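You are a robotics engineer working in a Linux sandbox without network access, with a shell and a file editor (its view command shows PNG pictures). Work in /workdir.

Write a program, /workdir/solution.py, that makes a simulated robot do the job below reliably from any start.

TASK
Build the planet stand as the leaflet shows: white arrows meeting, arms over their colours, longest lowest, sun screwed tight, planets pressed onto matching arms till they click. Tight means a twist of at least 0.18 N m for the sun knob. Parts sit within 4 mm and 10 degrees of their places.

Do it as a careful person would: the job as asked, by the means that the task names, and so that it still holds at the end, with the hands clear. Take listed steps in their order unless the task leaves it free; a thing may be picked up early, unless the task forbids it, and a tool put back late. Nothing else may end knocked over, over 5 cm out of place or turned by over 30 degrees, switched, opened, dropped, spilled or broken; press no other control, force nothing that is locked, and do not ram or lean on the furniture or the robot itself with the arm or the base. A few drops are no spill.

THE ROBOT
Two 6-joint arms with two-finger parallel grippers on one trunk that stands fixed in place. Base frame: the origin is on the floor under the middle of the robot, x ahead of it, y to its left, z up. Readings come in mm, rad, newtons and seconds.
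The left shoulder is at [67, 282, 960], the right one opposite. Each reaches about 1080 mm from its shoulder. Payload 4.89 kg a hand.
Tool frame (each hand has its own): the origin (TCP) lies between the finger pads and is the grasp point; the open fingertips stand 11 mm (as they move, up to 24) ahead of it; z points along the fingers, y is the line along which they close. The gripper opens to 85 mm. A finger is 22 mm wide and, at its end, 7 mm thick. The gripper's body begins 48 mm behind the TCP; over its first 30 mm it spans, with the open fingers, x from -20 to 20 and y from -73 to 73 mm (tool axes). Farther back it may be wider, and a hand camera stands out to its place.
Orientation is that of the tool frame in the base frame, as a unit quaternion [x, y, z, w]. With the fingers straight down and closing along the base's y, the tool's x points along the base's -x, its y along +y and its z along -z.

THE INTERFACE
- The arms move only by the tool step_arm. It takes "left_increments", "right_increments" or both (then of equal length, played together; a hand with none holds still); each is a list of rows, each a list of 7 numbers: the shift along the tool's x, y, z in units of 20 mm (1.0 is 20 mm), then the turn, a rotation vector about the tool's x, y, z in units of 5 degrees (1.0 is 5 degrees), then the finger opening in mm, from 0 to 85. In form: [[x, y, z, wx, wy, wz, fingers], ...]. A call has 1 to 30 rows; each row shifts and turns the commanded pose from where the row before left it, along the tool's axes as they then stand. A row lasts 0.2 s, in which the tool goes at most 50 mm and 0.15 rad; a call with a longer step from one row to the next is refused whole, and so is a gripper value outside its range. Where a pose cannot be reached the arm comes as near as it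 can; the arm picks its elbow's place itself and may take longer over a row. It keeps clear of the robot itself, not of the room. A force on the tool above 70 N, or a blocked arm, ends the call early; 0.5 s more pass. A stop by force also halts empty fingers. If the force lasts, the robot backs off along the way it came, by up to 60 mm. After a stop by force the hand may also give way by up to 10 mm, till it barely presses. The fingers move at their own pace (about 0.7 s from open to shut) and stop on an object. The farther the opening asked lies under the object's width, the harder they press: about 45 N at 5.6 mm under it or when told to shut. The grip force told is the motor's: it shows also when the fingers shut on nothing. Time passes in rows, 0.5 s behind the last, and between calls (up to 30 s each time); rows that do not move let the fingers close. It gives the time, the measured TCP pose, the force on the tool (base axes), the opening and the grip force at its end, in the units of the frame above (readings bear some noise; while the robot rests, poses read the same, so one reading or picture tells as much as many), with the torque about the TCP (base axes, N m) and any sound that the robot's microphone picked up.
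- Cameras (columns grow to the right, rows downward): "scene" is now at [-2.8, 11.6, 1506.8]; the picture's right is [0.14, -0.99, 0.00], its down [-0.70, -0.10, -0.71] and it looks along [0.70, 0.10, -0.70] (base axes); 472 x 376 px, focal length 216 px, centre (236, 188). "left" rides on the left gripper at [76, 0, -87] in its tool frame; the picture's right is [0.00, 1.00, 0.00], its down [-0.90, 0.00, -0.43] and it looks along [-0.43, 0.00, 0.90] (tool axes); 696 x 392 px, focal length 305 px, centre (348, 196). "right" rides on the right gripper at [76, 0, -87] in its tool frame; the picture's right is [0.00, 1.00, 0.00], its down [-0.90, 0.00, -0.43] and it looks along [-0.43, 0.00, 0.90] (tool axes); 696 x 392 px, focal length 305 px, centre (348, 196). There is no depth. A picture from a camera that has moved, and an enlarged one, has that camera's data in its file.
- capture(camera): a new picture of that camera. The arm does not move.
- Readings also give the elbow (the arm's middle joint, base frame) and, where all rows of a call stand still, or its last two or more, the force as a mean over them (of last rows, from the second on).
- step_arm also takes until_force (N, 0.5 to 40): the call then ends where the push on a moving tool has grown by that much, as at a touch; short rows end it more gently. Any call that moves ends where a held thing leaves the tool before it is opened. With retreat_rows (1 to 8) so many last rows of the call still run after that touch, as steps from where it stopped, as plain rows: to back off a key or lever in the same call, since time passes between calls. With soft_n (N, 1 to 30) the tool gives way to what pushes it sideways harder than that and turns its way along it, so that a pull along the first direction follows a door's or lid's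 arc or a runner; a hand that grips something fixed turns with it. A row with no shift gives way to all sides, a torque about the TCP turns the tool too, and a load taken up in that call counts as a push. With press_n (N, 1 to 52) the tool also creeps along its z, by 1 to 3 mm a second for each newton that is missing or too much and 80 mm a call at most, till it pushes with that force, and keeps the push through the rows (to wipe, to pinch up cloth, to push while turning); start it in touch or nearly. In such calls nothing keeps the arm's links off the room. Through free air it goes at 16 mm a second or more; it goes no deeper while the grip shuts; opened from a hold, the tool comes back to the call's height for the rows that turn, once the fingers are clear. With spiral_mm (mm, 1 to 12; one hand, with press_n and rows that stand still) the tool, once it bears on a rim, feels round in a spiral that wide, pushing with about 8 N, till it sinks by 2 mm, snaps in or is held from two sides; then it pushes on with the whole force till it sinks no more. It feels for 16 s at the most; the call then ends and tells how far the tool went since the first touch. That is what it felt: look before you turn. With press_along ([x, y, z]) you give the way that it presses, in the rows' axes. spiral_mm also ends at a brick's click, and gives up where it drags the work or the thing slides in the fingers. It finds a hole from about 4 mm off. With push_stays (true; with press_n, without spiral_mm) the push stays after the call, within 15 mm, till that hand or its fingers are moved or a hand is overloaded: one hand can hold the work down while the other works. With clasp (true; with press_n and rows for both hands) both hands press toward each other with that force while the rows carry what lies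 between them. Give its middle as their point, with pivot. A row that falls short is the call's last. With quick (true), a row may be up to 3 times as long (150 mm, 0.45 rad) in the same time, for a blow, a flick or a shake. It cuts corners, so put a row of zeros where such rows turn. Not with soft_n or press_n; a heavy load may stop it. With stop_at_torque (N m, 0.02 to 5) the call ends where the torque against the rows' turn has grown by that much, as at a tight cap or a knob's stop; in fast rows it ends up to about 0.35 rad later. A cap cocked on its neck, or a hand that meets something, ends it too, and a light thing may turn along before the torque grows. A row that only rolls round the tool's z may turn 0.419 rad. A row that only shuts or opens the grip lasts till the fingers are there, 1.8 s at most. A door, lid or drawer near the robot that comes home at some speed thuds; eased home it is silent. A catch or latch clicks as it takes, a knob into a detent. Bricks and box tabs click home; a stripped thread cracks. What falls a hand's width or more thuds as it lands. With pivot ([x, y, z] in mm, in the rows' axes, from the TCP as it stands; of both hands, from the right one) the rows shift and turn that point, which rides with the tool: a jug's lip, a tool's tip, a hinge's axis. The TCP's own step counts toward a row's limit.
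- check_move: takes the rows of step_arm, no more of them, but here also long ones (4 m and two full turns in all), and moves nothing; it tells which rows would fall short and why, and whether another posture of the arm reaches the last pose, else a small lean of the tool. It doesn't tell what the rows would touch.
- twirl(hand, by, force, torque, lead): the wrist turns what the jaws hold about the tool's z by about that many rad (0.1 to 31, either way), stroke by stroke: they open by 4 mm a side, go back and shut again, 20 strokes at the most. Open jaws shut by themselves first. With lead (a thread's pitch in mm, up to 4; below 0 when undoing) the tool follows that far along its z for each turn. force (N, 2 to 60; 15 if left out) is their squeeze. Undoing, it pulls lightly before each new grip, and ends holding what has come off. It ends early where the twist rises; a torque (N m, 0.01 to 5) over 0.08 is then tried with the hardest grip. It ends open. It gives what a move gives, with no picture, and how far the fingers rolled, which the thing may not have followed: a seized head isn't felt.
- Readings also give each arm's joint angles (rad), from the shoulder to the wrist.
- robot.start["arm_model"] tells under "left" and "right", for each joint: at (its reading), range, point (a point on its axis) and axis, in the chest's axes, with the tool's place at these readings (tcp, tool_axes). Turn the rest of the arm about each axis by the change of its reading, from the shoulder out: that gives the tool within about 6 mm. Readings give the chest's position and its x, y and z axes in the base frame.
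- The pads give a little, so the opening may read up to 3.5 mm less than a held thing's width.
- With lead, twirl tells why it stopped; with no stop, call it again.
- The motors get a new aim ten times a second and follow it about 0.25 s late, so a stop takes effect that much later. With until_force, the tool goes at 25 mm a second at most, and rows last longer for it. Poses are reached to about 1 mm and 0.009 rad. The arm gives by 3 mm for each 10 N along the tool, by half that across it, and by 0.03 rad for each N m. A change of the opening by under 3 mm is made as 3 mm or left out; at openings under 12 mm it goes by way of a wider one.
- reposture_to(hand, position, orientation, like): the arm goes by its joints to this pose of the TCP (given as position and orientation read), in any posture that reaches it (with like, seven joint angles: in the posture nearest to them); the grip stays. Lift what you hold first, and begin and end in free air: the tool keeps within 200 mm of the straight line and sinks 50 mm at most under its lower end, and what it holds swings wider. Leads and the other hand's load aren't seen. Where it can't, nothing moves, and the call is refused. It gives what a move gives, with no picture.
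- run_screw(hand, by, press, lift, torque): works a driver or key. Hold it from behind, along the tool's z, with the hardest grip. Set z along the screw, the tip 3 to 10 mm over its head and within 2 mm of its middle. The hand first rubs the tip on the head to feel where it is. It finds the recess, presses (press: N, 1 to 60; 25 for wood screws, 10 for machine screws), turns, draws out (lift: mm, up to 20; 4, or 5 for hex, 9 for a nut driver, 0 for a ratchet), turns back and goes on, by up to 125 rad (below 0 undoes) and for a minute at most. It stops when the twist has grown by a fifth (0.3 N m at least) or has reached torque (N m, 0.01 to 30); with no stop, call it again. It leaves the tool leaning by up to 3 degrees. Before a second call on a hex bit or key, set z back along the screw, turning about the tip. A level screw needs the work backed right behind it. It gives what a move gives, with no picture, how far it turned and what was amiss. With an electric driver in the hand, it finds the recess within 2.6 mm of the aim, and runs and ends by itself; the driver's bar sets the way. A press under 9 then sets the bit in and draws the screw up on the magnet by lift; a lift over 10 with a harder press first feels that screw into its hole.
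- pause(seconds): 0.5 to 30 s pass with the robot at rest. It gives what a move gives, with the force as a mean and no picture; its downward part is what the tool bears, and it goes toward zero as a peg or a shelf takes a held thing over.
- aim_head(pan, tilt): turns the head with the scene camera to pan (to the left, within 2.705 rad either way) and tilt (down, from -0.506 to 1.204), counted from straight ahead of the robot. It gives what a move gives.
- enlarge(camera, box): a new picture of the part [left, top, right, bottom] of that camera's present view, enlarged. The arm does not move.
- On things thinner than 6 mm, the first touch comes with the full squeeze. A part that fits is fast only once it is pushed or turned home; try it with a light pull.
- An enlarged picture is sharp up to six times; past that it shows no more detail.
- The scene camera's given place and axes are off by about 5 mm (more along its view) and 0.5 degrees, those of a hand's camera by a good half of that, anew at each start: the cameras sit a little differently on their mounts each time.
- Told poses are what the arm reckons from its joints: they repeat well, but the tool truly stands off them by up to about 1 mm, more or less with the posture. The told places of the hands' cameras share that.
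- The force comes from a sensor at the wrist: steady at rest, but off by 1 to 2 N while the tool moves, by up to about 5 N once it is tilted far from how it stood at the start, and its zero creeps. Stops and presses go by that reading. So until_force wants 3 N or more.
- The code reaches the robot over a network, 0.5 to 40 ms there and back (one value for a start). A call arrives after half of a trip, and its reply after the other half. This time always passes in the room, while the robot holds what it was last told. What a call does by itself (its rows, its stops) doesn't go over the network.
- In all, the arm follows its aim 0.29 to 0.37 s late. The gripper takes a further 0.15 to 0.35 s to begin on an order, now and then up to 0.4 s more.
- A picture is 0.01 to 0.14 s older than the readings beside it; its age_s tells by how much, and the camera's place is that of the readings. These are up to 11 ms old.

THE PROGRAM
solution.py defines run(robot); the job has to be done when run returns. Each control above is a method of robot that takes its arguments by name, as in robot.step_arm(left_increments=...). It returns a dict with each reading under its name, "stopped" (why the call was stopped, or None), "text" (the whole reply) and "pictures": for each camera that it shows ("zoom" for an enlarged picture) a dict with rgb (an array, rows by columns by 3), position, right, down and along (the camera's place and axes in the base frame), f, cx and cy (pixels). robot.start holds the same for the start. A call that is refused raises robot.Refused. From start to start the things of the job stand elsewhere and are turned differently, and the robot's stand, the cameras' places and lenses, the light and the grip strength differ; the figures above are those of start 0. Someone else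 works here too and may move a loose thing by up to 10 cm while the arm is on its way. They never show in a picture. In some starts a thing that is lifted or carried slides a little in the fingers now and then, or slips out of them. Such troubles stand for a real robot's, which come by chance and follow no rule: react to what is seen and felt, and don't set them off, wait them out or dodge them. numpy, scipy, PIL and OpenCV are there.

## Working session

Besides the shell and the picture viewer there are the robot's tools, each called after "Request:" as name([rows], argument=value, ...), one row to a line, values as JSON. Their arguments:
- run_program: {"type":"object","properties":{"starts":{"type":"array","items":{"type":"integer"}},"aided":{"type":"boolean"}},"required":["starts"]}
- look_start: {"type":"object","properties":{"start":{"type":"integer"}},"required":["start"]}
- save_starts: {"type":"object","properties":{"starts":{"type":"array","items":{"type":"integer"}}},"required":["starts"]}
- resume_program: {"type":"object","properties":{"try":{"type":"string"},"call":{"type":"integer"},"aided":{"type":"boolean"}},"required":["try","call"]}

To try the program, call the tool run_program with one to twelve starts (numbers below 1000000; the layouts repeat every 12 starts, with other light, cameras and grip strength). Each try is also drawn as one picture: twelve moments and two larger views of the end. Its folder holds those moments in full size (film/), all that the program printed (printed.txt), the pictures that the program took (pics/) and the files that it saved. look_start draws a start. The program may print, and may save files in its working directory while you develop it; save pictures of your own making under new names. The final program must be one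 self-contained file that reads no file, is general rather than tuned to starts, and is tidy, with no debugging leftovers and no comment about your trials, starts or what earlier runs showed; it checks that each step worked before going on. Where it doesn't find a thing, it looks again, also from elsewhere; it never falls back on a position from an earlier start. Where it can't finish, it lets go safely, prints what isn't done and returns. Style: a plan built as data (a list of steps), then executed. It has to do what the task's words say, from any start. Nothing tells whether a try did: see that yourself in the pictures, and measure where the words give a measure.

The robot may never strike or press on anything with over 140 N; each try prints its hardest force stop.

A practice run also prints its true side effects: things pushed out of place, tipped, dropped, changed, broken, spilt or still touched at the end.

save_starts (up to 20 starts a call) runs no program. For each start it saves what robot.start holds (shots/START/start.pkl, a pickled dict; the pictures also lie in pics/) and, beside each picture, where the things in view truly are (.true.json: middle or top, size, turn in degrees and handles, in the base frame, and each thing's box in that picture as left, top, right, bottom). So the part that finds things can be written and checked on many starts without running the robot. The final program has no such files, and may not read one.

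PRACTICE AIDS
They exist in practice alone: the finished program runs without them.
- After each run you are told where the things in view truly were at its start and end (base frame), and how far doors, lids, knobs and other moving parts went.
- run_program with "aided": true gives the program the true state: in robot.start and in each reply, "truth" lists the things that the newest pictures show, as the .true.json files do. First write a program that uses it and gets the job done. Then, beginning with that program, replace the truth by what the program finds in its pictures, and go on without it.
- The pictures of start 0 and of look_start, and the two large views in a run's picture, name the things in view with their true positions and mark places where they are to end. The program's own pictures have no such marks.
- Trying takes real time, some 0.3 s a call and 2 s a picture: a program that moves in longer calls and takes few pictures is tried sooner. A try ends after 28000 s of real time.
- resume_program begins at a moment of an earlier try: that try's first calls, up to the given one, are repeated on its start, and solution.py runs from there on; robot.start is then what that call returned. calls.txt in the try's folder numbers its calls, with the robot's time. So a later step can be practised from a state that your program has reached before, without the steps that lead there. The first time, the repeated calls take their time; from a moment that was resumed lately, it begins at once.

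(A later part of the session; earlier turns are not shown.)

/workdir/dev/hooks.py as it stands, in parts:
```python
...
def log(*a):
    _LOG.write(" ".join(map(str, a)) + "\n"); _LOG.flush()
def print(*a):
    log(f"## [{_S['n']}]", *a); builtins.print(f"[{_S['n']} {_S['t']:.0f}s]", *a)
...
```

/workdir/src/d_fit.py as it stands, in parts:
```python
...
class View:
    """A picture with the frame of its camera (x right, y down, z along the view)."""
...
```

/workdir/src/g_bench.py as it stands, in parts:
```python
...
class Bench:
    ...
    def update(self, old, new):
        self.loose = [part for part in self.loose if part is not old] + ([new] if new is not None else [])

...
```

```bash
cd /workdir; cat src/f_arm.py src/g_bench.py
```

```text
# --------------------------------------------------------------------------
# The robot's arms and hands
# --------------------------------------------------------------------------

DOWN = np.diag([-1.0, 1.0, -1.0])
CAMERA_MOUNT = frame((76.3, 0, -87.1), turn([0, -25.47, 0]) @ turn([0, 0, 90]))
HAND_FOCAL, HAND_PICTURE, SCENE_PICTURE = 304.8, np.array([696, 392]), np.array([472, 376])
WIDE_OPEN = 85.0
LINK_RADIUS = 50.0


class Trouble(Exception):
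    """A step did not work as it should."""


def leaning(azimuth, lean, roll=0.0):
    """Tool axes with the wrist leaning toward the azimuth; without roll the camera is on top."""
    return turn(azimuth * UP) @ turn([0, lean, 0]) @ turn(roll * UP) @ DOWN


def fingertip(opening):
    """How far the fingertips stand ahead of the TCP."""
    return float(np.interp(opening, (12, 28, 35, 50, 70, 85), (24.1, 23.6, 23.0, 20.9, 16.2, 11.0)))


@lru_cache(maxsize=None)
def make_hand(shut, opened):
    """The room that the fingers take between two openings, and the rest of the hand."""
    tip, inner, outer = fingertip(shut), shut / 2, opened / 2
    fingers = [block("hand", (-half, half), (side * near, side * far), (tip - 40, end))
               for side in (-1, 1) for half, near, far, end in ((11, inner, outer + 7, tip),
                                                                (9, inner + 7, outer + 16, tip - 12))]
    links = max(62, outer + 31)
    palm = [block("hand", (-20, 20), (-links, links), (-95, tip - 42)), disc("hand", 40, -215, -92),
            block("hand", (-55, -20), (-17, 17), (-112, -69)), block("hand", (65, 100), (-21, 21), (-118, -83)),
            block("hand", (30, 72), (-8, 8), (-132, -112))]
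    return Body("fingers", fingers), Body("palm", palm)


def make_finger_marks():
    """The edges of the wide open fingers that the hand's camera sees."""
    ends = np.array([[(11, 44.15, -24), (11, 44.15, 5)], [(11, 49.25, -24), (11, 49.25, 5)],
                     [(11, 44.6, -26.3), (11, 48.6, -26.3)], [(9.5, 44.5, 9.9), (9.5, 48.5, 9.9)],
                     [(-11, 42.7, -20), (-11, 42.7, 4)], [(-6, 42.6, 11), (5, 42.6, 11)]])
    return Body("finger marks", [Print(np.vstack([ends, ends * [1, -1, 1]]))])


class Arm:
    """The postures of one arm, with its elbow up."""

    def __init__(self, model, chest):
        points, sideways = np.array(model["point"]), np.array(model["axis"][1])
        self.shoulder = points[0] + chest
        self.offset = (points[6] - points[0]) @ sideways
        self.upper, self.fore = (np.linalg.norm(np.cross(points[end] - points[start], sideways))
                                 for start, end in ((1, 3), (3, 4)))
        self.wrist, self.flange = abs(np.array(model["axis"][5:]) @ (model["tcp"] - points[5]))

    def posture(self, pose):
        """The angles (pan, then the wrist's pitch, side and roll) and the wrist's two joints."""
        outer = pose[:3, 3] - self.flange * pose[:3, 2]
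        away = outer - self.shoulder
        pan = bearing(away) - np.degrees(np.arcsin(np.clip(self.offset / np.hypot(*away[:2]), -1, 1)))
        ahead = heading(pan)
        local = np.array([ahead, (-ahead[1], ahead[0], 0), UP]) @ pose[:3, :3] @ DOWN
        pitch, side, roll = np.arctan2(local[0, 2], local[2, 2]), -np.arcsin(local[1, 2]), np.arctan2(*local[1, :2])
        inner = outer - self.wrist * (np.cos(pitch) * ahead - np.sin(pitch) * UP)
        return np.array([pan, *np.degrees([pitch, side, roll])]), inner, outer

    def strain(self, pose, leeway=0.0):
        """Zero for an easy pose, growing toward the arm's limits, infinite beyond them."""
        (_, pitch, side, roll), inner, _ = self.posture(pose)
        reach = np.sqrt(max(np.sum((inner - self.shoulder) ** 2) - self.offset ** 2, 0))
        spare = self.upper + self.fore - reach
        if not 18 - 2 * leeway < spare < 600 or abs(roll) > 169 + leeway or abs(side) > 65 or not -80 < pitch < 55:
            return np.inf
        return max(1 - spare / 70, 0) ** 2 + max(abs(roll) - 160, 0) / 30 + (side / 65) ** 4

    def links(self, pose):
        """Points along the middle of the forearm and the wrist."""
        (pan, *_), inner, outer = self.posture(pose)
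        sideways = heading(pan + 90)
        end = inner - self.offset * sideways
        line = end - self.shoulder
        reach = np.linalg.norm(line)
        along = (self.upper ** 2 - self.fore ** 2 + reach ** 2) / (2 * reach)
        elbow = self.shoulder + (along * line + np.sqrt(max(self.upper ** 2 - along ** 2, 0))
                                 * np.cross(line, sideways)) / reach
        return np.vstack([np.linspace(elbow, end, 10), np.linspace(end, inner, 4), np.linspace(inner, outer, 4)])

    def blend(self, start, end):
        """Poses a short way apart between two poses, with the wrist's joints turning evenly."""
        first, last = self.posture(start)[0], self.posture(end)[0]
        count = int(max(np.linalg.norm(end[:3, 3] - start[:3, 3]) / 30, np.linalg.norm(last - first) / 7)) + 1
        return [frame(place, turn(pan * UP) @ turn([0, pitch, 0]) @ turn([side, 0, 0]) @ turn(roll * UP) @ DOWN)
                for place, (pan, pitch, side, roll)
                in zip(np.linspace(start[:3, 3], end[:3, 3], count + 1)[1:], np.linspace(first, last, count + 1)[1:])]


class Hand:
    """One arm's gripper, camera and force sensor.  held is the part in it, in the tool's frame."""

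    def __init__(self, robot, side):
        self.robot, self.side = robot, side
        self.arm = Arm(robot.start["arm_model"][side], np.array(robot.start["chest position"]))
        self.reply = robot.start
        self.opening = WIDE_OPEN
        self.correction = np.eye(4)
        self.held = None

    def reading(self, name):
        return np.array(self.reply[f"{self.side}_{name}"], float)

    @property
    def pose(self):
        return frame(self.reading("position"), Rotation.from_quat(self.reading("orientation")).as_matrix())

    @property
    def width(self):
        return self.reply[f"{self.side}_width"]

    @property
    def load(self):
        """The held part where it is now."""
        return self.held.at(self.pose @ self.held.pose)

    def bodies(self):
        return [body.at(self.pose) for body in make_hand(round(self.width), round(self.width))]

    def send(self, rows, **options):
        """Plays the rows; tells why they were stopped, if they were."""
        for first in range(0, len(rows), 30):
            played = [[*map(float, row), float(self.opening)] for row in rows[first:first + 30]]
            self.reply = self.robot.step_arm(**{f"{self.side}_increments": played}, **options)
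            if self.reply["stopped"]:
                break
        return self.reply["stopped"]

    def rest(self, rows=1, **options):
        return self.send([np.zeros(6)] * rows, **options)

    def follow(self, poses, pace=45.0, **options):
        """Goes through the poses, by at most pace mm a row."""
        rows, last = [], self.pose
        for pose in poses:
            shift, rotation = np.array([pose[:3, 3] - last[:3, 3], turn_between(last, pose)]) @ last[:3, :3]
            count = int(max(np.linalg.norm(shift) / pace, np.linalg.norm(rotation) / 8.3)) + 1
            rows += [np.r_[shift @ turn(rotation * done / count) / 20, rotation / 5] / count for done in range(count)]
            last = pose
        return self.send(rows, **options)

    def move(self, pose, pace=20.0, **options):
        return self.follow([pose], pace, **options)

    def shift(self, shift, pace=20.0, **options):
        return self.move(shifted(self.pose, shift), pace, **options)

    def settle(self, pose, within=0.35):
        """Takes up what is left between the tool and a pose close by."""
        for _ in range(3):
            off = np.linalg.norm(pose[:3, 3] - self.pose[:3, 3])
            if off < within and np.linalg.norm(turn_between(self.pose, pose)) < within:
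                return
            self.move(pose)

    def grip(self, opening):
        if opening != self.opening:
            self.opening = opening
            self.rest()

    def holds(self):
        return self.held is not None and self.held.width - 5.5 < self.width < self.held.width + 3

    def look(self, point=None, size=None):
        """The whole picture, or an enlarged one that is size mm high round a point."""
        if point is None:
            return View(self.robot.capture(camera=self.side)["pictures"][self.side], self.correction)
        local = carry(inverse(self.pose @ CAMERA_MOUNT), point)
        depth = max(local[2], 30)
        half = HAND_PICTURE / 2 * np.clip(size * HAND_FOCAL / depth / HAND_PICTURE[1], 1 / 6, 0.98)
        middle = np.clip(HAND_PICTURE / 2 + HAND_FOCAL * local[:2] / depth, half, HAND_PICTURE - half)
        box = [int(round(edge)) for edge in (*(middle - half), *(middle + half))]
        return View(self.robot.enlarge(camera=self.side, box=box)["pictures"]["zoom"], self.correction)

    def calibrate(self):
        """Finds from the open fingers how the camera sits on its mount."""
        views = [self.look(carry(self.pose, (0, side * 44, -8)), 45) for side in (-1, 1)]
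        tool = views[0].told @ inverse(CAMERA_MOUNT)
        seen, share = fit(make_finger_marks().at(tool), views, (2.5, 2.5, 2.5, 0.1, 0.1, 0.1))
        if share > 0.6:
            self.correction = inverse(CAMERA_MOUNT) @ inverse(seen.pose) @ tool @ CAMERA_MOUNT
        return share > 0.6


# --------------------------------------------------------------------------
# What stands on the table
# --------------------------------------------------------------------------

USUAL_TABLE_HEIGHT = 750.0


def survey_picture(robot, correction):
    """The middle of the scene camera's view, put together from enlarged pictures."""
    size = SCENE_PICTURE // 4
    corners = [[SCENE_PICTURE // 2 + size * (column, row) - (3 * size[0] // 2, size[1]) for column in range(3)]
               for row in range(2)]
    tiles = [[robot.enlarge(camera="scene", box=[int(edge) for edge in (*corner, *(corner + size))])["pictures"]["zoom"]
              for corner in row] for row in corners]
    return View({**tiles[0][0], "rgb": np.vstack([np.hstack([tile["rgb"] for tile in row]) for row in tiles])},
                correction)


class Bench:
    """The fixed things, the parts already in place (built) and those still lying about (loose)."""

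    def __init__(self):
        self.base = self.tray = self.table = None
        self.room, self.built, self.loose = [], [], []

    @property
    def post(self):
        return POST.at(self.base.pose)

    @property
    def floor(self):
        """The height of the tray's top."""
        return self.tray.place[2]

    def supports(self):
        return [self.table, self.tray, self.base]

    def obstacles(self, without=None):
        return [body for body in (*self.supports(), self.post, *self.room, *self.built, *self.loose)
                if body is not without]

    def update(self, old, new):
        self.loose = [part for part in self.loose if part is not old] + ([new] if new is not None else [])

    def find_base(self, view):
        colours = Colours(view)
        places = grid(span(550, 1200, 4), span(-500, 500, 4), USUAL_TABLE_HEIGHT + BASE_HEIGHT)
        base = colours.spot(make_base(), places[view.shows(view.project(places))])
        return None if base is None else fit_stand(base, [view], (12, 12, 12, 0, 0, 4))[0]

    def find_fixtures(self, view):
        """Places the tray, the table, the leaflet and any wall beside the table, given the base."""
        middle = carry(self.base.pose, (0, 40, -BASE_HEIGHT))
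        self.tray = make_tray().at(frame(middle, self.base.pose[:3, :3]))
        self.tray = fit(self.tray, [view], (8, 8, 0, 0, 0, 1.5), [self.base])[0]
        top = self.floor - TRAY_HEIGHT
        self.table = Body("table", [block("wood", (middle[0] - 290, 1600), (-900, 900), (top - 200, top))])
        colours = Colours(view, [self.base, self.post])
        self.room = self.find_leaflet(colours, top)
        for side in (-1, 1):
            ys = middle[1] + side * span(450, 800, 5)
            lines = grid(span(750, 1100, 25), ys, top).reshape(len(ys), -1, 3)
            bare = (colours.share("wood", lines) < 0.4) & view.shows(view.project(lines)).all(1)
            if bare.sum() > 12:
                edge = ys[np.convolve(bare, np.ones(5), "valid").argmax()]
                self.room.append(Body("wall", [block("wood", (-200, 1600), (edge, edge + side * 1800), (0, 2000))],
                                      skin=np.array([[0, edge, 0.0]])))

    def find_leaflet(self, colours, top):
        paper = cv2.morphologyEx(colours.masks["white"].astype(np.uint8), cv2.MORPH_CLOSE, np.ones((9, 9)))
        outlines = cv2.findContours(paper, cv2.RETR_EXTERNAL, cv2.CHAIN_APPROX_NONE)[0]
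        for outline in sorted(outlines, key=cv2.contourArea, reverse=True)[:4]:
            points = colours.view.on_plane(outline[:, 0], top)
            right, left = (points[np.argmax(side * points[:, 1] - 2 * points[:, 0])] for side in (-1, 1))
            length = np.linalg.norm(left - right)
            if 200 < length < 600 and abs(wrapped(bearing(left - right) - 90)) < 30:
                sheet = block("paper", (-5, length + 5), (-130, 0), (0, 320))
                return [Body("leaflet", [sheet], level(right, bearing(left - right)))]
        return []

    def lying_places(self, part, middle, reach):
        """Where the part's origin would be if it lay on the table, the tray or the base round there."""
        places = grid(middle[0] + span(-reach[0], reach[0], 2.5), middle[1] + span(-reach[1], reach[1], 2.5),
                      self.floor - 1)
        on_tray, on_base = self.tray.distance(places) < 0, self.base.distance(places + 12 * UP) < 0
        places[:, 2] += 1 + np.select([on_base, on_tray], [BASE_HEIGHT, 0], -TRAY_HEIGHT) + lying_height(part)
        return places

    def colours(self, view, hands):
        return Colours(view, [self.base, self.post, *self.room, *self.built,
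                              *(body for hand in hands for body in hand.bodies())])

    def spot_parts(self, view, parts, hands):
        """Those of the parts that the view shows lying about, roughly placed."""
        colours, found = self.colours(view, hands), []
        for part in largest_first(parts):
            places = self.lying_places(part, self.tray.place + (30, 0, 0), (330, 640))
            part = colours.spot(part, places[view.shows(view.project(places))])
            if part is not None:
                colours.erase(part)
                found.append(part)
        return found

    def look_round(self, view, part, hand):
        """Corrects the tray and the part's neighbours by a close view; returns the part as spotted, or None."""
        self.tray = fit(self.tray, [view], (2, 2, 0, 0, 0, 0.3), [self.base, *hand.bodies()])[0]
        colours, result = self.colours(view, [hand]), None
        for other in largest_first(self.loose):
            distance = other.distance(part.place[None])[0]
            seen = colours.spot(other, self.lying_places(other, other.place, (20, 20))) if distance < 130 else None
            if other is part:
                result = seen
            elif seen is not None:
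                self.update(other, fit_lying(seen, [view], hand.bodies())[0] if distance < 60 else seen)
            colours.erase(seen or other)
        return result


POST = make_post()


def lying_height(part):
    return part.width / 2 if part.knob else part.depth


def largest_first(parts):
    return sorted(parts, key=lambda part: (not part.keyed, -part.width))


def fit_stand(base, views, spread, others=()):
    """Fits the base together with its post."""
    stand, share = fit(Body("stand", base.solids + POST.solids, base.pose), views, spread, others)
    return base.at(stand.pose), share


def fit_lying(part, views, others):
    """Fits a roughly placed part, trying each way that it may lie."""
    if part.keyed:
        guesses, spread = [part], (3, 3, 4, 3, 3, 2)
    else:
        tilt, count = (82, 12) if part.knob else (33, 6)
        turns = [np.zeros(3), *(tilt * around(1, count=count))]
        guesses = [part.at(frame(part.place, turn(vector))) for vector in turns]
        spread = (2.5, 2.5, 2.5, 12, 12, 0)
    fits = [fit(guess, views, spread, others) for guess in guesses]
    return max(fits, key=lambda found: (found[1] - 0.4) * len(visible_edges(found[0], views[0], others)[0]))
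```

```bash
cd /workdir; cat src/h_plan.py src/i_work.py
```

```text
# --------------------------------------------------------------------------
# Choosing grasps, viewpoints and routes
# --------------------------------------------------------------------------

PLAY = 10.0
HOVER = 16.0


@dataclass(eq=False)
class Grasp:
    """The tool's pose in a part's frame.  Grasps of one style differ only by a turn about its axis."""
    pose: np.ndarray
    style: tuple
    cost: float


def ring_grasps(part):
    """The pads' lowest corners take the hub's sides, so that the post passes in front of the hand."""
    for azimuth, lean, roll in product(span(0, 350, 10), (0, 10, 20, 23, 26, 30, 35, 42), (0, 180)):
        axes = leaning(azimuth, lean, roll)
        corner = max(4, 11 - 0.35 * lean) * heading(azimuth) - 4.3 * UP
        to_corner = fingertip(part.width) * axes[:, 2] + 11 * turn(azimuth * UP) @ turn([0, lean, 0])[:, 0]
        yield Grasp(frame(corner - to_corner, axes), (lean, roll), ((lean - 25) / 25) ** 2)


def knob_grasps(part):
    for azimuth, lean, roll, twist in product(span(0, 345, 15), span(10, 150, 10), (0, 180), (0, -15, 15, -30, 30)):
        axes = leaning(azimuth, lean, roll + twist)
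        middle = np.array([-8 * axes[2, 0] * axes[2, 2], 0, fingertip(part.width) - 0.28 * part.width])
        yield Grasp(frame(-axes @ middle, axes), (lean, roll + twist), ((lean - 50) / 40) ** 2 + (twist / 40) ** 2)


def grasps_from_above(part):
    grasps = knob_grasps(part) if part.knob else ring_grasps(part)
    upward = part.pose[2, :3]
    return [grasp for grasp in grasps if upward @ grasp.pose[:3, 2] < -0.5 and abs(upward @ grasp.pose[:3, 1]) < 0.3]


def gaps(hand, pose, obstacles, shut, opened):
    """For each obstacle, its distance from the fingers and from the rest of the hand and arm."""
    fingers, palm = (body.at(pose) for body in make_hand(round(shut), round(opened)))
    links = hand.arm.links(pose)
    rows = []
    for obstacle in obstacles:
        distances = obstacle.distance(np.vstack([links, pose[:3, 3]]))
        near = [gap_between(body, obstacle) if distances[-1] < reach else reach
                for body, reach in ((fingers, 90), (palm, 260))]
        rows.append((near[0], min(near[1], distances[:-1].min() - LINK_RADIUS)))
    return np.array(rows)


def clearance(hand, pose, obstacles, opening):
    """How far the hand, its arm and its load are from everything."""
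    least = gaps(hand, pose, obstacles, opening, opening).min()
    if hand.held is None:
        return least
    load = hand.held.at(pose @ hand.held.pose)
    return min(least, *(gap_between(load, obstacle) for obstacle in obstacles))


def awkwardness(hand, pose, part, obstacles):
    """The cost of having the hand on a part in this pose: infinite where it cannot be."""
    strain = hand.arm.strain(pose) + hand.arm.strain(raised(pose, 40)) / 2
    if strain == np.inf:
        return strain
    rest = Body("rest", part.solids[1:], part.pose) if part.solids[1:] else None
    fingers, palm = gaps(hand, pose, obstacles + ([rest] if rest else []), part.width, part.width + PLAY).T
    if fingers.min() < 0 or palm.min() < 3:
        return np.inf
    return strain + 2 * np.exp(-fingers / 2.5).sum() + 3 * np.exp(-palm / 6).sum()


def placing(hand, grasp, goal, obstacles):
    """The cost and the tool's pose for bringing a part to its goal with this grasp."""
    camera = carry(grasp, CAMERA_MOUNT[:3, 3])
    if goal.knob and unit(camera)[2] > 0.6:
        return np.inf, None
    options = []
    for spin in [0.0] if goal.keyed else span(0, 350, 10):
        pose = goal.pose @ level((0, 0, 0), spin) @ grasp
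        options.append((hand.arm.strain(pose) + hand.arm.strain(raised(pose, goal.way + HOVER)) / 2, pose))
    options = [(strain + awkwardness(hand, pose, goal, obstacles), pose)
               for strain, pose in sorted(options, key=lambda option: option[0]) if strain < np.inf]
    return min(options, key=lambda option: option[0], default=(np.inf, None))


def choose_grasp(hands, part, goal, obstacles, effort=25):
    """The best hand and grasp for picking the part up and, if there is a goal, for placing it there."""
    options = [(grasp.cost + hand.arm.strain(part.pose @ grasp.pose) + crossing(hand, part), hand, grasp)
               for hand in hands for grasp in grasps_from_above(part)]
    placings, found = {}, []
    for cost, hand, grasp in sorted(options, key=lambda option: option[0]):
        if cost == np.inf or len(found) == effort:
            break
        if goal is not None:
            key = (hand, grasp if part.keyed else grasp.style)
            if key not in placings:
                placings[key] = placing(hand, grasp.pose, goal, obstacles)[0]
            cost += placings[key]
        if cost < np.inf:
            cost += awkwardness(hand, part.pose @ grasp.pose, part, obstacles)
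        if cost < np.inf:
            found.append((cost, hand, grasp))
    return min(found, key=lambda option: option[0], default=(np.inf, None, None))


def crossing(hand, part):
    """The cost of reaching over to the other arm's side."""
    over = -np.sign(hand.arm.shoulder[1]) * part.place[1]
    return np.inf if over > 330 else max(over, 0) / 300


def viewpoint(hand, point, obstacles, distance, shunned=()):
    """A free pose from which the hand's camera sees the point obliquely, clear of shunned directions."""
    options, now = [], hand.arm.posture(hand.pose)[0]
    for far, azimuth, lean, roll in product((1, 1.25, 1.6), span(0, 330, 30), (0, 15, 30, 45), span(0, 315, 45)):
        axes = leaning(azimuth, lean, roll)
        ray = axes @ CAMERA_MOUNT[:3, 2]
        if 0.72 < -ray[2] < 0.95 and all(ray @ other < 0.93 for other in shunned):
            pose = frame(point - far * distance * ray - axes @ CAMERA_MOUNT[:3, 3], axes)
            turning = np.linalg.norm(hand.arm.posture(pose)[0] - now)
            options.append((hand.arm.strain(pose) + 2 * far + ray[2] + lean / 60 + turning / 400, pose, ray))
    for cost, pose, ray in sorted(options, key=lambda option: option[0]):
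        line = point - np.outer(span(35, distance, 5), ray)
        if cost < np.inf and min(body.distance(line).min() for body in obstacles) > 15 \
                and clearance(hand, pose, obstacles, WIDE_OPEN) > 25:
            return pose
    return None


def route(hand, target, obstacles, floor):
    """Poses that lead to the target through free air, as low as that allows, or None."""
    ends, opening = (hand.pose, target), max(hand.opening, hand.width)
    end_gaps = [clearance(hand, pose, obstacles, opening) for pose in ends]
    home = np.array([600, 0.4 * hand.arm.shoulder[1], 0])

    def free(pose):
        needed = min(15, *(min(0.7 * gap, gap - 1) + 0.15 * np.linalg.norm(pose[:3, 3] - end[:3, 3])
                           + 0.1 * np.linalg.norm(turn_between(pose, end)) for gap, end in zip(end_gaps, ends)))
        return hand.arm.strain(pose, 4) < np.inf and clearance(hand, pose, obstacles, opening) > needed

    for height, back in ((0, 0), (100, 0), (150, 0), (150, 0.25), (210, 0), (210, 0.25), (260, 0.15), (210, 0.6),
                         (300, 0.4), (300, 1)):
        vias = [shifted(end, max(floor + height - end[2, 3], 0) * UP + back * (home - end[:3, 3]) * (1, 1, 0))
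                for end in ends]
        corners = [ends[0], *vias, target]
        poses = [pose for start, end in zip(corners, corners[1:]) if not np.allclose(start, end)
                 for pose in hand.arm.blend(start, end)]
        if all(map(free, poses[1::2] + poses[::2])):
            return poses
    return None


# --------------------------------------------------------------------------
# Finding, fetching and setting down
# --------------------------------------------------------------------------

GOOD_FIT = 0.45


def extent(part):
    return np.ptp(part.skin, axis=0).max()


def middle_of(part):
    return carry(part.pose, (part.skin.min(0) + part.skin.max(0)) / 2)


class Worker:
    def __init__(self, robot, parts):
        self.robot = robot
        self.hands = [Hand(robot, side) for side in ("left", "right")]
        self.bench = Bench()
        self.wanted = list(parts)
        self.scene_correction = np.eye(4)
        self.busy = None

    # Moving

    def parking(self, hand):
        return frame((400, np.sign(hand.arm.shoulder[1]) * 410, self.bench.floor + 340 if self.bench.tray else 1090),
                     DOWN)

    def travel(self, hand, target, without=None):
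        if self.busy not in (None, hand):
            self.park()
        self.busy = hand
        poses = route(hand, target, self.bench.obstacles(without), self.bench.floor)
        if poses is None:
            raise Trouble("no free way for the arm")
        if hand.follow(poses) or np.linalg.norm(hand.pose[:3, 3] - target[:3, 3]) > 20:
            raise Trouble("the arm did not get there")
        hand.settle(target, 1.5)

    def park(self):
        if self.busy is not None:
            self.travel(self.busy, self.parking(self.busy))
            self.busy = None

    def hands_near(self, point):
        return sorted(self.hands, key=lambda hand: np.linalg.norm(point - hand.arm.shoulder))

    def go_and_look(self, point, distance, without=None, shunned=(), hands=None):
        """Takes a hand to where it sees the point; returns that hand."""
        for hand in hands or self.hands_near(point):
            pose = viewpoint(hand, point, self.bench.obstacles(without), distance, shunned)
            if pose is not None:
                self.travel(hand, pose)
                hand.grip(WIDE_OPEN)
                return hand
        raise Trouble("no place to look from")

    # Finding

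    def get_ready(self):
        """Parks the hands, checks their cameras and finds the base."""
        for hand in self.hands:
            hand.follow(hand.arm.blend(hand.pose, self.parking(hand)))
            hand.rest()
            hand.calibrate()
        for pan, tilt in ((0.05, 0.74), (0.35, 0.74), (-0.25, 0.74), (0.05, 0.9), (0.05, 0.6)):
            self.robot.aim_head(pan=pan, tilt=tilt)
            view = survey_picture(self.robot, np.eye(4))
            seen = self.bench.base = self.bench.find_base(view)
            if seen is not None:
                break
        else:
            raise Trouble("the base is not to be seen")
        self.bench.find_fixtures(view)
        self.measure_base()
        view.pose = shifted(view.told, self.bench.base.place - seen.place)
        self.scene_correction = inverse(view.told) @ view.pose
        self.bench.find_fixtures(view)
        self.bench.loose = self.bench.spot_parts(view, self.wanted, self.hands)

    def measure_base(self):
        bench, shunned = self.bench, []
        for _ in range(3):
            hand = self.go_and_look(bench.base.place + 60 * UP, 260, bench.post, shunned)
            wide = hand.look()
            base = fit_stand(bench.base, [wide], (9, 9, 9, 0, 0, 2), hand.bodies())[0]
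            views = [wide, hand.look(carry(base.pose, (0, 0, HEX_HEIGHT)), 50), hand.look(carry(base.pose, (0, 80, 0)), 70)]
            base, share = fit_stand(base, views, (1.5, 1.5, 1.5, 0, 0, 0.7), hand.bodies())
            if share > GOOD_FIT:
                bench.base = base
                return
            shunned.append(wide.pose[:3, 2])
        raise Trouble("the base cannot be made out")

    def survey(self):
        self.park()
        view = survey_picture(self.robot, self.scene_correction)
        self.bench.loose = self.bench.spot_parts(view, self.wanted, self.hands)

    def nearest(self, name):
        """The loose part of this name that has most room round it, or None."""
        def room(part):
            return min(body.distance(part.place[None])[0] for body in (self.bench.base, *self.bench.loose)
                       if body is not part)
        return max((part for part in self.bench.loose if part.name == name), key=room, default=None)

    def locate(self, part):
        """Measures a loose part from close by."""
        shunned = []
        for _ in range(3):
            hand = self.go_and_look(middle_of(part) if part.keyed else part.place, 200, part, shunned)
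            wide = hand.look()
            seen = self.bench.look_round(wide, part, hand)
            if seen is None:
                break
            close = hand.look(middle_of(seen) if seen.keyed else seen.place, extent(seen) + 30)
            others = [other for other in self.bench.loose
                      if other is not part and other.distance(seen.place[None])[0] < 60]
            seen, share = fit_lying(seen, [close], others + hand.bodies())
            if share > GOOD_FIT:
                self.bench.update(part, seen)
                return seen
            shunned.append(wide.pose[:3, 2])
        self.bench.update(part, None)
        raise Trouble(f"the {part.name} is not where it was seen")

    def find(self, name):
        if self.nearest(name) is None:
            self.survey()
        if self.nearest(name) is None:
            raise Trouble(f"the {name} is not to be found")
        return self.locate(self.nearest(name))

    def surroundings(self, part):
        """All but the part, with what it lies on lowered till it just bears it."""
        supports = self.bench.supports()
        sunk = np.clip(min(gap_between(part, support) for support in supports), -5, 0)
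        return [body.at(raised(body.pose, sunk)) if body in supports else body for body in self.bench.obstacles(part)]

    # Holding

    def pick_up(self, hand, part, grasp):
        hand.opening = part.width + PLAY
        self.travel(hand, raised(part.pose @ grasp.pose, 40))
        view = hand.look(part.place, part.width + 25)
        views = [view, hand.look()] if part.keyed else [view]
        seen, share = fit(part, views, (1.5, 1.5, 1.5, 2, 2, part.keyed), hand.bodies())
        if share < GOOD_FIT or np.linalg.norm(seen.place - part.place) > 6:
            raise Trouble(f"the {part.name} has moved")
        target = shifted(part.pose @ grasp.pose, seen.place - part.place)
        hand.settle(raised(target, 14), 0.6)
        if hand.move(target, 4, until_force=5):
            if hand.pose[2, 3] > target[2, 3] + 2.5:
                hand.shift(40 * UP)
                raise Trouble(f"the fingers met something at the {part.name}")
            hand.shift(0.8 * UP)
        hand.grip(part.width - 8)
        hand.held = seen.at(inverse(hand.pose) @ seen.pose)
        hand.held.pose[1, 3] = 0
        self.bench.update(part, None)
        hand.shift(40 * UP, 10)
        self.check_hold(hand)

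    def check_hold(self, hand):
        """Measures how the part sits in the fingers."""
        for spread in (1, 3):
            if not hand.holds():
                break
            load = hand.load
            views = [hand.look(load.place, load.width + 22)] + ([hand.look()] if load.keyed else [])
            seen, share = fit(load, views, spread * np.array([1.2, 1.2, 1.2, 4, 4, 3 * load.keyed]), hand.bodies())
            if share > GOOD_FIT:
                hand.held = seen.at(CAMERA_MOUNT @ inverse(views[0].told) @ seen.pose)
                return
        raise Trouble(f"the {hand.held.name} is not properly in the hand")

    def let_go(self, hand, rise=40):
        part = hand.load
        hand.held = None
        hand.grip(part.width + PLAY)
        hand.shift(rise * UP)
        return part

    def set_down_places(self, hand, part, grasp, goal):
        """Poses on clear parts of the tray for the part, best first, from which it can go on to its goal."""
        bench = self.bench
        others = [body for body in bench.obstacles(part) if body not in (bench.table, bench.tray)]
        lying = turn([0, lying_tilt(part), 0]) if part.knob else np.eye(3)
        places = carry(bench.tray.pose, grid(span(-300, 300, 30), span(-120, 130, 30), lying_height(part) + 0.3))
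        room = np.min([body.distance(places) for body in others], axis=0) - part.width / 2
        liking = np.minimum(room, 70) * 4 - (places[:, 0] + 0.6 * abs(places[:, 1]))
        for index in [index for index in np.argsort(-liking) if room[index] > 30][:12]:
            options = []
            for yaw in span(0, 340, 20):
                axes = turn(yaw * UP) @ turn(swing(part.pose[:3, 2], lying_axis(part))) @ part.pose[:3, :3]
                laid = part.at(frame(places[index], axes))
                if min(gap_between(laid, body) for body in others) > 15 and \
                        bench.tray.distance(laid.points() * (1, 1, 0) + (bench.floor - 4) * UP).max() < 0:
                    options.append((hand.arm.strain(laid.pose @ grasp), laid))
            for strain, laid in sorted(options, key=lambda option: option[0]):
                if strain < np.inf:
                    yield laid

    def fetch(self, goal):
        """Takes the part in a grasp that will do for its goal, setting it down on the way if need be."""
        part = self.find(goal.name)
        cost, hand, grasp = choose_grasp(self.hands, part, goal, self.surroundings(part))
        if hand is None:
            raise Trouble(f"no grasp for the {part.name}")
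        self.pick_up(hand, part, grasp)
        return hand
```

```bash
cd /workdir; cat src/j_steps.py dev/hooks.py dev/build.py dev/eng.py dev/dims.py dev/c1.py; ls; ls runs 2>/dev/null | tail
```

```text
# --------------------------------------------------------------------------
# Putting parts in place
# --------------------------------------------------------------------------

GIVE = 0.15


def tool_for(hand, goal):
    """The tool's pose with which the held part would be at its goal."""
    load = hand.load
    axes = goal.pose[:3, :3] if goal.keyed else turn(swing(load.pose[:3, 2], goal.pose[:3, 2])) @ load.pose[:3, :3]
    return frame(goal.place, axes) @ inverse(hand.held.pose)


def line_up(worker, hand, goal, holder, tip):
    """Brings the held part over the tip of the post or peg that is to take it, measuring both from there."""
    bench = worker.bench
    cost, pose = placing(hand, inverse(hand.held.pose), goal, bench.obstacles())
    if cost == np.inf:
        raise Trouble(f"the {goal.name} cannot be put in place as it is held")
    above, sideways = raised(pose, goal.way + HOVER), unit(pose[:3, 2] * (1, 1, 0))
    for aside in (0, -22, 22, -105):
        trial = shifted(above, aside * sideways)
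        blocking = [hand.held.at(trial @ hand.held.pose), *bench.built]
        if hand.arm.strain(trial) < np.inf and \
                not hidden(tip + around(4, 0.5), carry(trial, CAMERA_MOUNT[:3, 3]), blocking).any():
            worker.travel(hand, trial)
            others = [hand.load, *hand.bodies(), *(part for part in bench.built if part.name != holder.name)]
            seen, share = fit(holder, [hand.look(tip, 36)], (1.2, 1.2, 0, 0, 0, 0), others)
            if share > GOOD_FIT:
                goal = goal.at(shifted(goal.pose, seen.place - holder.place))
            break
    worker.travel(hand, above)
    worker.check_hold(hand)
    seat = tool_for(hand, goal)
    hand.settle(raised(seat, goal.way + 4), 0.3)
    return goal, seat


def feel(hand):
    hand.rest(3)
    return hand.reading("contact_force")


def slide_on(worker, hand, goal):
    """Takes a ring down the post, yielding to it sideways, till it bears on what is below."""
    bench = worker.bench
    goal, seat = line_up(worker, hand, goal, bench.post, carry(bench.base.pose, POST_HEIGHT * UP))
    zero = feel(hand)
    for _ in range(30):
        left = hand.pose[2, 3] - seat[2, 3]
        stopped = hand.shift(-min(left + 3, 14 if left > goal.way - 24 else 35) * UP, 4, until_force=4)
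        force = feel(hand) - zero
        if not hand.holds():
            raise Trouble(f"the {goal.name} has slipped")
        if force[2] > 2 and hand.pose[2, 3] < seat[2, 3] + 3:
            break
        if stopped or np.linalg.norm(force[:2]) > 1.5:
            hand.shift(GIVE * force * (1, 1, 2))
    else:
        raise Trouble(f"the {goal.name} does not go down the post")
    hand.shift(0.2 * force[2] * UP)
    print("seated off by", hand.load.place - goal.place)
    worker.let_go(hand, goal.way + 25)


def press_on(worker, hand, goal):
    bench = worker.bench
    arm = next(part for part in bench.built if part.name == goal.name.replace("planet", "arm"))
    tip = goal.place + (goal.way - goal.depth) * UP
    goal, seat = line_up(worker, hand, goal, arm, tip)
    zero = feel(hand)
    for force in (4, 4, 5, 5, 5, 5, 5):
        hand.shift(-14 * UP, 2, until_force=force)
        print("press", feel(hand) - zero, hand.load.place - goal.place)
        hand.look(tip, 50)
    hand.shift(9 * UP)
    worker.let_go(hand, 40)
    hand.look(tip, 60)


def screw_on(worker, hand, goal):
    bench = worker.bench
    tip = carry(bench.base.pose, POST_HEIGHT * UP)
    goal, seat = line_up(worker, hand, goal, bench.post, tip)
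    zero = feel(hand)
    for force in (4, 4):
        hand.shift(-10 * UP, 2, until_force=force)
        print("press", feel(hand) - zero, hand.load.place - goal.place)
        hand.look(tip, 50)
    raise SystemExit


@dataclass
class Step:
    """A part, posed in the base's frame, and how it is put there."""
    part: Part
    put: callable


def make_plan():
    def placed(part, place, way, yaw=0.0):
        return replace(part, pose=level(place, yaw), way=way)

    def ring(part, underside, yaw=0.0):
        return Step(placed(part, (underside + part.depth) * UP, POST_HEIGHT - underside, yaw), slide_on)

    plan, planets = [ring(make_dial(), 0)], []
    for index, colour in enumerate(sorted(ARM_LENGTHS, key=ARM_LENGTHS.get, reverse=True)):
        arm = ring(make_arm(colour), 13 + 20 * index, SECTORS[colour])
        plan += [arm, ring(make_spacer(), 23 + 20 * index)]
        planet = make_planet(colour)
        place = carry(arm.part.pose, (ARM_LENGTHS[colour], 0, BOSS_TOP + planet.depth))
        planets.insert(0, Step(placed(planet, place, PEG_TOP - BOSS_TOP), press_on))
    sun = make_sun()
    plan.append(Step(placed(sun, (HEX_HEIGHT + sun.depth) * UP, POST_HEIGHT - HEX_HEIGHT), screw_on))
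    return plan + planets


def carry_out(worker, step):
    goal = step.part.at(worker.bench.base.pose @ step.part.pose)
    for _ in range(3):
        try:
            step.put(worker, worker.fetch(goal), goal)
            worker.bench.built.append(goal)
            worker.wanted.remove(step.part)
            return True
        except Trouble as trouble:
            print(f"{step.part.name}: {trouble}")
            if any(hand.held for hand in worker.hands):
                return False
    return False


def run(robot):
    plan = make_plan()
    worker = Worker(robot, [step.part for step in plan])
    worker.get_ready()
    for step in plan:
        if not carry_out(worker, step):
            break
    worker.park()


# ===== development hooks =====
import pickle, io, base64, time as _time, traceback, builtins, os, sys
np.set_printoptions(precision=2, suppress=True, linewidth=200)
_LOG = open("log.txt", "w") if not globals().get("OFFLINE") else sys.stdout
_S = {"n": 0, "fit": 0, "t": 0}
def log(*a):
    _LOG.write(" ".join(map(str, a)) + "\n"); _LOG.flush()
def print(*a):
    log(f"## [{_S['n']}]", *a); builtins.print(f"[{_S['n']} {_S['t']:.0f}s]", *a)
class _Robot:
    def __init__(s, r): s._r = r; s.start = r.start; s.Refused = r.Refused
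    def __getattr__(s, name):
        f = getattr(s._r, name)
        def call(**k):
            r = f(**k); _S["n"] += 1; _S["t"] = r.get("time_s", _S["t"])
            if name in ("capture", "enlarge", "aim_head"): return r
            h = k.get("hand") or ("left" if "left_increments" in k else "right")
            rows = k.get(h + "_increments", [])
            known = ("stopped", "text", "time_s", "pictures", "truth", "chest position", "chest axes", "head pan, tilt")
            extra = {a: b for a, b in r.items() if a not in known and not a.startswith(("left_", "right_"))}
            who = "<".join(fr.name for fr in traceback.extract_stack()[-2:-7:-1] if fr.name not in ("send", "follow", "move", "carry_out", "run", "<module>", "wrapped_"))
            log(f"{_S['n']} {r['time_s']:.0f}s {h[0]} {who} n={len(rows)}", {a: b for a, b in k.items() if "increments" not in a} or "", "p", r[h + "_position"], "F", r[h + "_contact_force"], "T", r[h + "_ft_torque"], "w", r[h + "_width"], r["stopped"] or "", extra or "")
            return r
        return call
def _over(view, bodies, others=()):
    im = np.ascontiguousarray(view.rgb[:, :, ::-1].astype(np.uint8))
    for b in bodies:
        for q in visible_edges(b, view, others)[1]: cv2.circle(im, tuple(np.round(q * 16).astype(int)), 8, (0, 255, 0), -1, cv2.LINE_AA, 4)
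    return im
class _P(pickle.Pickler):
    def persistent_id(s, o):
        if isinstance(o, _Robot): return "ROBOT"
        if isinstance(o, type) and globals().get(o.__name__) is o and o.__name__ not in ("Rotation",): return o.__name__
    def reducer_override(s, o):
        if isinstance(o, View): return _view, ({k: (v.astype(np.uint8) if k == "rgb" else v) for k, v in vars(o).items() if k != "tones"},)
        return NotImplemented
_view = dict
def _dump(o, f):
    with open(f, "wb") as g: _P(g).dump(o)
def _load(data, robot=None):
    u = pickle.Unpickler(io.BytesIO(data)); u.persistent_load = lambda n: robot if n == "ROBOT" else globals()[n]
    return u.load()
def _shown(fn):
    def wrapped_(body, views, *a, **k):
        depth = _S.get("depth", 0); _S["depth"] = depth + 1
        try: res = fn(body, views, *a, **k)
        finally: _S["depth"] = depth
        if depth == 0 and not globals().get("OFFLINE"):
            b, q = res; _S["fit"] += 1; who = traceback.extract_stack()[-2].name
            log(f"   fit{_S['fit']} {who} {b.name} q={q:.2f} at", b.place, "d", b.place - body.place, "rot", turn_between(body.pose, b.pose), f"tilt {tilt_of(b.pose):.1f} yaw {bearing(b.pose[:3, 0]):.1f}")
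            os.makedirs("fits", exist_ok=True); others = a[-1] if a and isinstance(a[-1], list) else ()
            cv2.imwrite(f"fits/{_S['fit']:03d}_{who}_{b.name.replace(' ', '_')}.jpg", _over(views[0], [b], others))
            if b.name != "tray": _dump((fn.__name__, body, views, a, res), f"fits/{_S['fit']:03d}.pkl")
        return res
    return wrapped_
fit, fit_lying, fit_stand = _shown(fit), _shown(fit_lying), _shown(fit_stand)
_choose = choose_grasp
def choose_grasp(hands, part, goal, obstacles, *a, **k):
    t = _time.process_time(); r = _choose(hands, part, goal, obstacles, *a, **k)
    log("   grasp", part.name, "goal" if goal else "free", round(r[0], 2), r[1] and r[1].side, r[2] and r[2].style, f"{_time.process_time() - t:.1f}s"); return r
_spot = Bench.spot_parts
def _spot_parts(s, view, parts, hands):
    r = _spot(s, view, parts, hands); log("   spotted", [(p.name, p.place.round().astype(int).tolist()) for p in r], "of", len(parts))
    if not globals().get("OFFLINE"):
        cv2.imwrite(f"survey{_S['n']}.jpg", _over(view, [*r, s.base, s.tray, *[b for b in s.room if b.name != 'wall']])); _dump((s, view, parts, hands), f"survey{_S['n']}.pkl")
    return r
Bench.spot_parts = _spot_parts
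_carry_out, _run, _plan = carry_out, run, make_plan
def carry_out(worker, step):
    k = [i for i, s in enumerate(_S["plan"]) if s is step][0]
    log(f"==== step {k} {step.part.name} call {_S['n']} time {_S['t']}"); _dump((worker, _S["n"], [s.part for s in _S["plan"]]), f"state{k}.pkl")
    if CONFIG.get("steps") is not None and k not in CONFIG["steps"]: return True
    return _carry_out(worker, step)
def make_plan():
    _S["plan"] = _plan(); return _S["plan"]
def run(robot):
    robot = _Robot(robot)
    try:
        if "state" in CONFIG:
            worker, _S["n"], parts = _load(base64.b64decode(CONFIG["state"]), robot); plan = make_plan()
            worker.wanted = [s.part for s, p in zip(plan, parts) if p in worker.wanted]
            if "script" in CONFIG: exec(CONFIG["script"], globals(), dict(worker=worker, plan=plan, robot=robot)); return
            for step in plan[CONFIG["from"]:]:
                if not carry_out(worker, step): break
            worker.park()
        else: _run(robot)
    except SystemExit: pass
    except Exception: log(traceback.format_exc()); print('CRASH', traceback.format_exc()[-100:])
    log("==== end", _S["n"], _S["t"])
import sys,glob,base64,argparse,pickle,io,re
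p=argparse.ArgumentParser(); p.add_argument('--final',action='store_true'); p.add_argument('--steps'); p.add_argument('--resume',nargs=2); p.add_argument('--script'); a=p.parse_args()
src=''.join(open(f).read() for f in sorted(glob.glob('/workdir/src/*.py')))
if not a.final:
    C={}
    if a.steps: C['steps']=eval('['+a.steps+']')
    if a.resume:
        run,k=a.resume; C['state']=base64.b64encode(open(f'/workdir/runs/{run}/state{k}.pkl','rb').read()).decode(); C['from']=int(k) if k.isdigit() else 0
        print([l for l in open(f'/workdir/runs/{run}/log.txt') if l.startswith(f'==== step {k} ')])
    if a.script: C['script']=open(a.script).read()
    src+=f'\n\nCONFIG={C!r}\n'+open('/workdir/dev/hooks.py').read()
compile(src,'solution.py','exec'); open('/workdir/solution.py','w').write(src); print(len(src.splitlines()),'lines')
import sys,glob,pickle,json,time
sys.path.insert(0,'/workdir'); sys.path.insert(0,'/workdir/dev')
for f in sorted(glob.glob('/workdir/src/*.py')):
    exec(compile(open(f).read(),f,'exec'))
from mont import mont
def pk(f): return pickle.load(open(f,'rb'))
def over(view,bodies,S=2,others=(),crop=None,gain=1.0,size=None):
    im=cv2.resize(cv2.convertScaleAbs(view.rgb[:,:,::-1],alpha=gain),None,fx=S,fy=S,interpolation=cv2.INTER_CUBIC)
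    for b in bodies:
        P,uv,n=visible_edges(b,view,others)
        for q in uv: cv2.circle(im,tuple(np.round(((q+.5)*S-.5)*16).astype(int)),int(12 if S>=1.5 else 6),(0,255,0),-1,cv2.LINE_AA,4)
    if crop is not None:
        c=(view.project(np.array(crop))+.5)*S; w,h=size or (300,300)
        im=cv2.getRectSubPix(im,(w,h),(float(c[0]),float(c[1])))
    return im
from eng import *
def fitdims(make,d0,items,iters=12,sig=None,spread=(3,3,3,10,10,5),span=10,others=(),anchor=0):
    """make(d,key)->Body; items: list of [key,pose,views(,spread)]"""
    names=list(d0); d=dict(d0); n=len(names); tot=np.zeros(n+6*len(items))
    for it in range(iters):
        w0=max(1.8,span*0.5*0.7**it); J=[];M=[];T=[]
        for k,item in enumerate(items):
            key,pose,views=item[:3]; b=make(d,key).at(pose)
            bs=[make({**d,nm:d[nm]+1e-3},key) for nm in names]
            for v in views:
                eye=carry(inverse(pose),v.eye); sp=max(.5,5/v.pixels_per_mm(b.place))+1.234e-2
                E=lambda bb:np.vstack([s.edges(eye,sp) for s in bb.solids])
                e=E(b); P=carry(pose,e[:,:3]); uv=v.project(P); al=v.project(P+.1*e[:,3:]@pose[:3,:3].T)-uv
                keep=v.shows(uv,4)&(np.linalg.norm(al,axis=1)>.02*v.pixels_per_mm(b.place)); keep[keep]=~hidden(P[keep],v.eye,[b,*others])
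                nr=unit(al)[:,::-1]*[1,-1]; j=np.zeros((len(e),n+6*len(items)))
                for i,bb in enumerate(bs):
                    e2=E(bb)
                    if len(e2)==len(e): j[:,i]=((v.project(carry(pose,e2[:,:3]))-uv)*nr).sum(1)/1e-3
                for i,st in enumerate(np.eye(6)): j[:,n+6*k+i]=((v.project(carry(nudged(pose,.01*st),e[:,:3]))-uv)*nr).sum(1)/.01
                uv,nr,j=uv[keep],nr[keep],j[keep]
                if len(uv)==0: continue
                off=np.arange(-span,span+1); ac=uv[:,None]+off[:,None]*nr[:,None]
                t=sum(sample(v.tones,ac+s*nr[:,None,::-1]*[1,-1]) for s in(-2,0,2))/3
                S=np.linalg.norm(gaussian_filter1d(t,.8,axis=1,order=1,mode='nearest'),axis=2); r=np.arange(len(S))
                pk_=(S[:,1:-1]>=S[:,:-2])&(S[:,1:-1]>=S[:,2:]); lk=pk_*S[:,1:-1]*np.exp(-.5*(off[1:-1]/w0)**2); be=lk.argmax(1)+1
                a,tp,c=(S[r,be+s] for s in(-1,0,1)); M.append(be-span+np.clip(.5*(a-c)/np.minimum(a-2*tp+c,-1e-9),-.5,.5)); T.append((lk.max(1)>0)*tp**2/(tp**2+.03**2)); J.append(j)
        J=np.vstack(J);M=np.concatenate(M);T=np.concatenate(T); x=np.zeros(J.shape[1])
        pr=np.r_[[(sig or {}).get(nm,.5) for nm in names],np.concatenate([np.maximum(i[3] if len(i)>3 else spread,1e-3) for i in items])]
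        for _ in range(6):
            w=T/(1+((M-J@x)/(w0/1.8))**2)**2/4; H=J.T*w@J+np.diag(1/pr**2); x=np.linalg.solve(H,J.T@(w*M)-anchor*tot/pr**2)
        tot+=x
        for i,nm in enumerate(names): d[nm]+=x[i]
        for k,item in enumerate(items): item[1]=nudged(item[1],x[n+6*k:n+6*k+6])
    sd=np.sqrt(np.diag(np.linalg.inv(H)))
    print({nm:(round(float(d[nm]),2),round(float(sd[i]),2)) for i,nm in enumerate(names)},'inl',np.mean((abs(M-J@x)<1.5)&(T>.15)).round(2))
    fitdims.tot=tot[n:].reshape(-1,6)
    return d
from eng import *
import glob
def truth(s):
    T={}
    for f in glob.glob(f'shots/{s}/**/*.true.json',recursive=True):
        d=json.load(open(f)); d=d.get('things',d) if isinstance(d,dict) else d
        for x in d: T[(x['name'],tuple(x['centre']))]=x
    return list(T.values())
if __name__=='__main__':
  ims=[]
  for s in (0,1,2,3,4,5,6,7,8,9,10,11,12,13,14,15,16,17):
    st=pk(f'shots/{s}/start.pkl'); row=[]
    for h in('scene','left','right'):
        v=View(st['pictures'][h]); 
        g=np.stack(np.meshgrid(np.arange(720,960,4.),np.arange(-300,400,4.),[750.]),-1).reshape(-1,3); uv=v.project(g); uv=uv[v.shows(uv)]
        c=np.median(sample(v.rgb,uv[None])[0],0); L=np.log(c+6); row.append(f"{c.round()} {L[0]-L[1]:.2f} {L[1]-L[2]:.2f}")
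    print(s,*row,sep=' | ')
  P=[[pk(f'runs/008_start{s}/p_scene{k}.pkl') for k in range(3)] for s in(1,3,5,8)]
  P+=[[pk(f'shots/{s}/start.pkl')['pictures'][h] for h in('left','right')] for s in(0,2,6,9)]
  for ps in P:
    c=np.vstack([cv2.GaussianBlur(p['rgb'].astype(np.float32),(0,0),.8).reshape(-1,3) for p in ps]); c=c[c.max(1)>35]; L=np.log(c+6)
    u=L[:,0]-L[:,1]; v=L[:,1]-L[:,2]; i=np.clip(((u+1.3)*130).astype(int),0,419); j=np.clip(((2.0-v)*130).astype(int),0,419)
    n=np.zeros((420,420)); S=np.zeros((420,420,3)); np.add.at(n,(j,i),1); np.add.at(S,(j,i),c)
    im=np.where(n[...,None]>0,S/np.maximum(n,1)[...,None]*1.3,255).clip(0,255).astype(np.uint8)[:,:,::-1].copy()
    for a in np.arange(-1,2,.5): cv2.line(im,(int((a+1.3)*130),0),(int((a+1.3)*130),419),(0,0,0) if a==0 else (200,200,200),1); cv2.line(im,(0,int((2-a)*130)),(419,int((2-a)*130)),(0,0,0) if a==0 else (200,200,200),1)
    ims.append(im)
  mont(ims,'v/a.png',4)
dev
mont.py
pics
runs
shots
solution.py
src
start0
v
008_start3
008_start5
008_start8
009_start1
009_start3
009_start5
010_start0
010_start1
010_start3
010_start8
```

```bash
cd /workdir; ls runs/010_start8 runs/010_start8/fits; cat > dev/t4.py <<'E'
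from dims import *
import io
def load(f):
    u=pickle.Unpickler(open(f,'rb')); u.persistent_load=lambda n: None if n=='ROBOT' else globals()[n]
    return u.load()
def asview(d):
    v=View.__new__(View); v.__dict__.update(d); v.rgb=v.rgb.astype(np.float32)
    logs=np.log(cv2.GaussianBlur(v.rgb,(0,0),.8)+25); v.tones=logs@np.array([[0.33,1.5,0],[0.33,-1.5,1.2],[0.33,0,-1.2]],np.float32); return v
if __name__=='__main__':
  for s in (0,1,3,8):
    fs=glob.glob(f'runs/010_start{s}/survey*.pkl'); print(fs)
E
python3 dev/t4.py; cat runs/010_start8/log.txt | cut -c1-220 | head -30
```

```text
runs/010_start8:
calls.txt
film
film.png
fits
log.txt
pics
printed.txt
solution.py

runs/010_start8/fits:
001.pkl
001_calibrate_finger_marks.jpg
002.pkl
002_calibrate_finger_marks.jpg
003.pkl
003_find_base_base.jpg
004_find_fixtures_tray.jpg
[]
[]
[]
[]
1 2s l get_ready n=8  p [399.2, 409.9, 1089.0] F [0.4, -0.2, 0.2] T [0.03, 0.04, 0.0] w 85.1  {"left joints allow a turn about the tool's z of": [2.618, -3.316]}
2 3s l rest<get_ready n=1  p [399.6, 409.9, 1089.1] F [0.3, -0.4, -0.1] T [0.05, 0.03, 0.0] w 85.1  {"left joints allow a turn about the tool's z of": [2.618, -3.316]}
   fit1 calibrate finger marks q=0.97 at [ 397.97  408.37 1093.21] d [-1.46 -1.29  4.17] rot [0.01 0.07 0.02] tilt 179.9 yaw 179.8
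5 6s r get_ready n=11  p [399.6, -410.1, 1089.6] F [0.7, 0.7, 0.6] T [-0.12, 0.09, -0.01] w 85.1  {"right joints allow a turn about the tool's z of": [3.316, -2.618]}
6 7s r rest<get_ready n=1  p [399.9, -410.0, 1089.6] F [0.6, 0.6, 0.4] T [-0.09, 0.09, -0.01] w 85.1  {"right joints allow a turn about the tool's z of": [3.316, -2.618]}
   fit2 calibrate finger marks q=0.96 at [ 396.62 -409.8  1090.29] d [-3.55  1.08  1.71] rot [ 0.01  0.07 -0.01] tilt 179.9 yaw 179.9
   fit3 find_base base q=0.91 at [908.36 130.69 766.23] d [10.36  2.69 -7.27] rot [0.   0.   1.22] tilt 0.0 yaw 88.2
   fit4 find_fixtures tray q=0.69 at [872.04 149.19 742.73] d [ 3.65 17.26  0.  ] rot [ 0.   -0.    1.59] tilt 0.0 yaw 89.8
## [15] Traceback (most recent call last):
  File "solution.py", line 1512, in run
    else: _run(robot)
          ~~~~^^^^^^^
  File "solution.py", line 1417, in run
    worker.get_ready()
    ~~~~~~~~~~~~~~~~^^
  File "solution.py", line 1141, in get_ready
    self.measure_base()
    ~~~~~~~~~~~~~~~~~^^
  File "solution.py", line 1150, in measure_base
    hand = self.go_and_look(bench.base.place + 60 * UP, 260, bench.post, shunned)
  File "solution.py", line 1119, in go_and_look
    self.travel(hand, pose)
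    ~~~~~~~~~~~^^^^^^^^^^^^
  File "solution.py", line 1099, in travel
    poses = route(hand, target, self.bench.obstacles(without), self.bench.floor)
  File "solution.py", line 1045, in route
    end_gaps = [clearance(hand, pose, obstacles, opening) for pose in ends]
                ~~~~~~~~~^^^^^^^^^^^^^^^^^^^^^^^^^^^^^^^^
  File "solution.py", line 965, in clearance
    least = gaps(hand, pose, obstacles, opening, opening).min()
```

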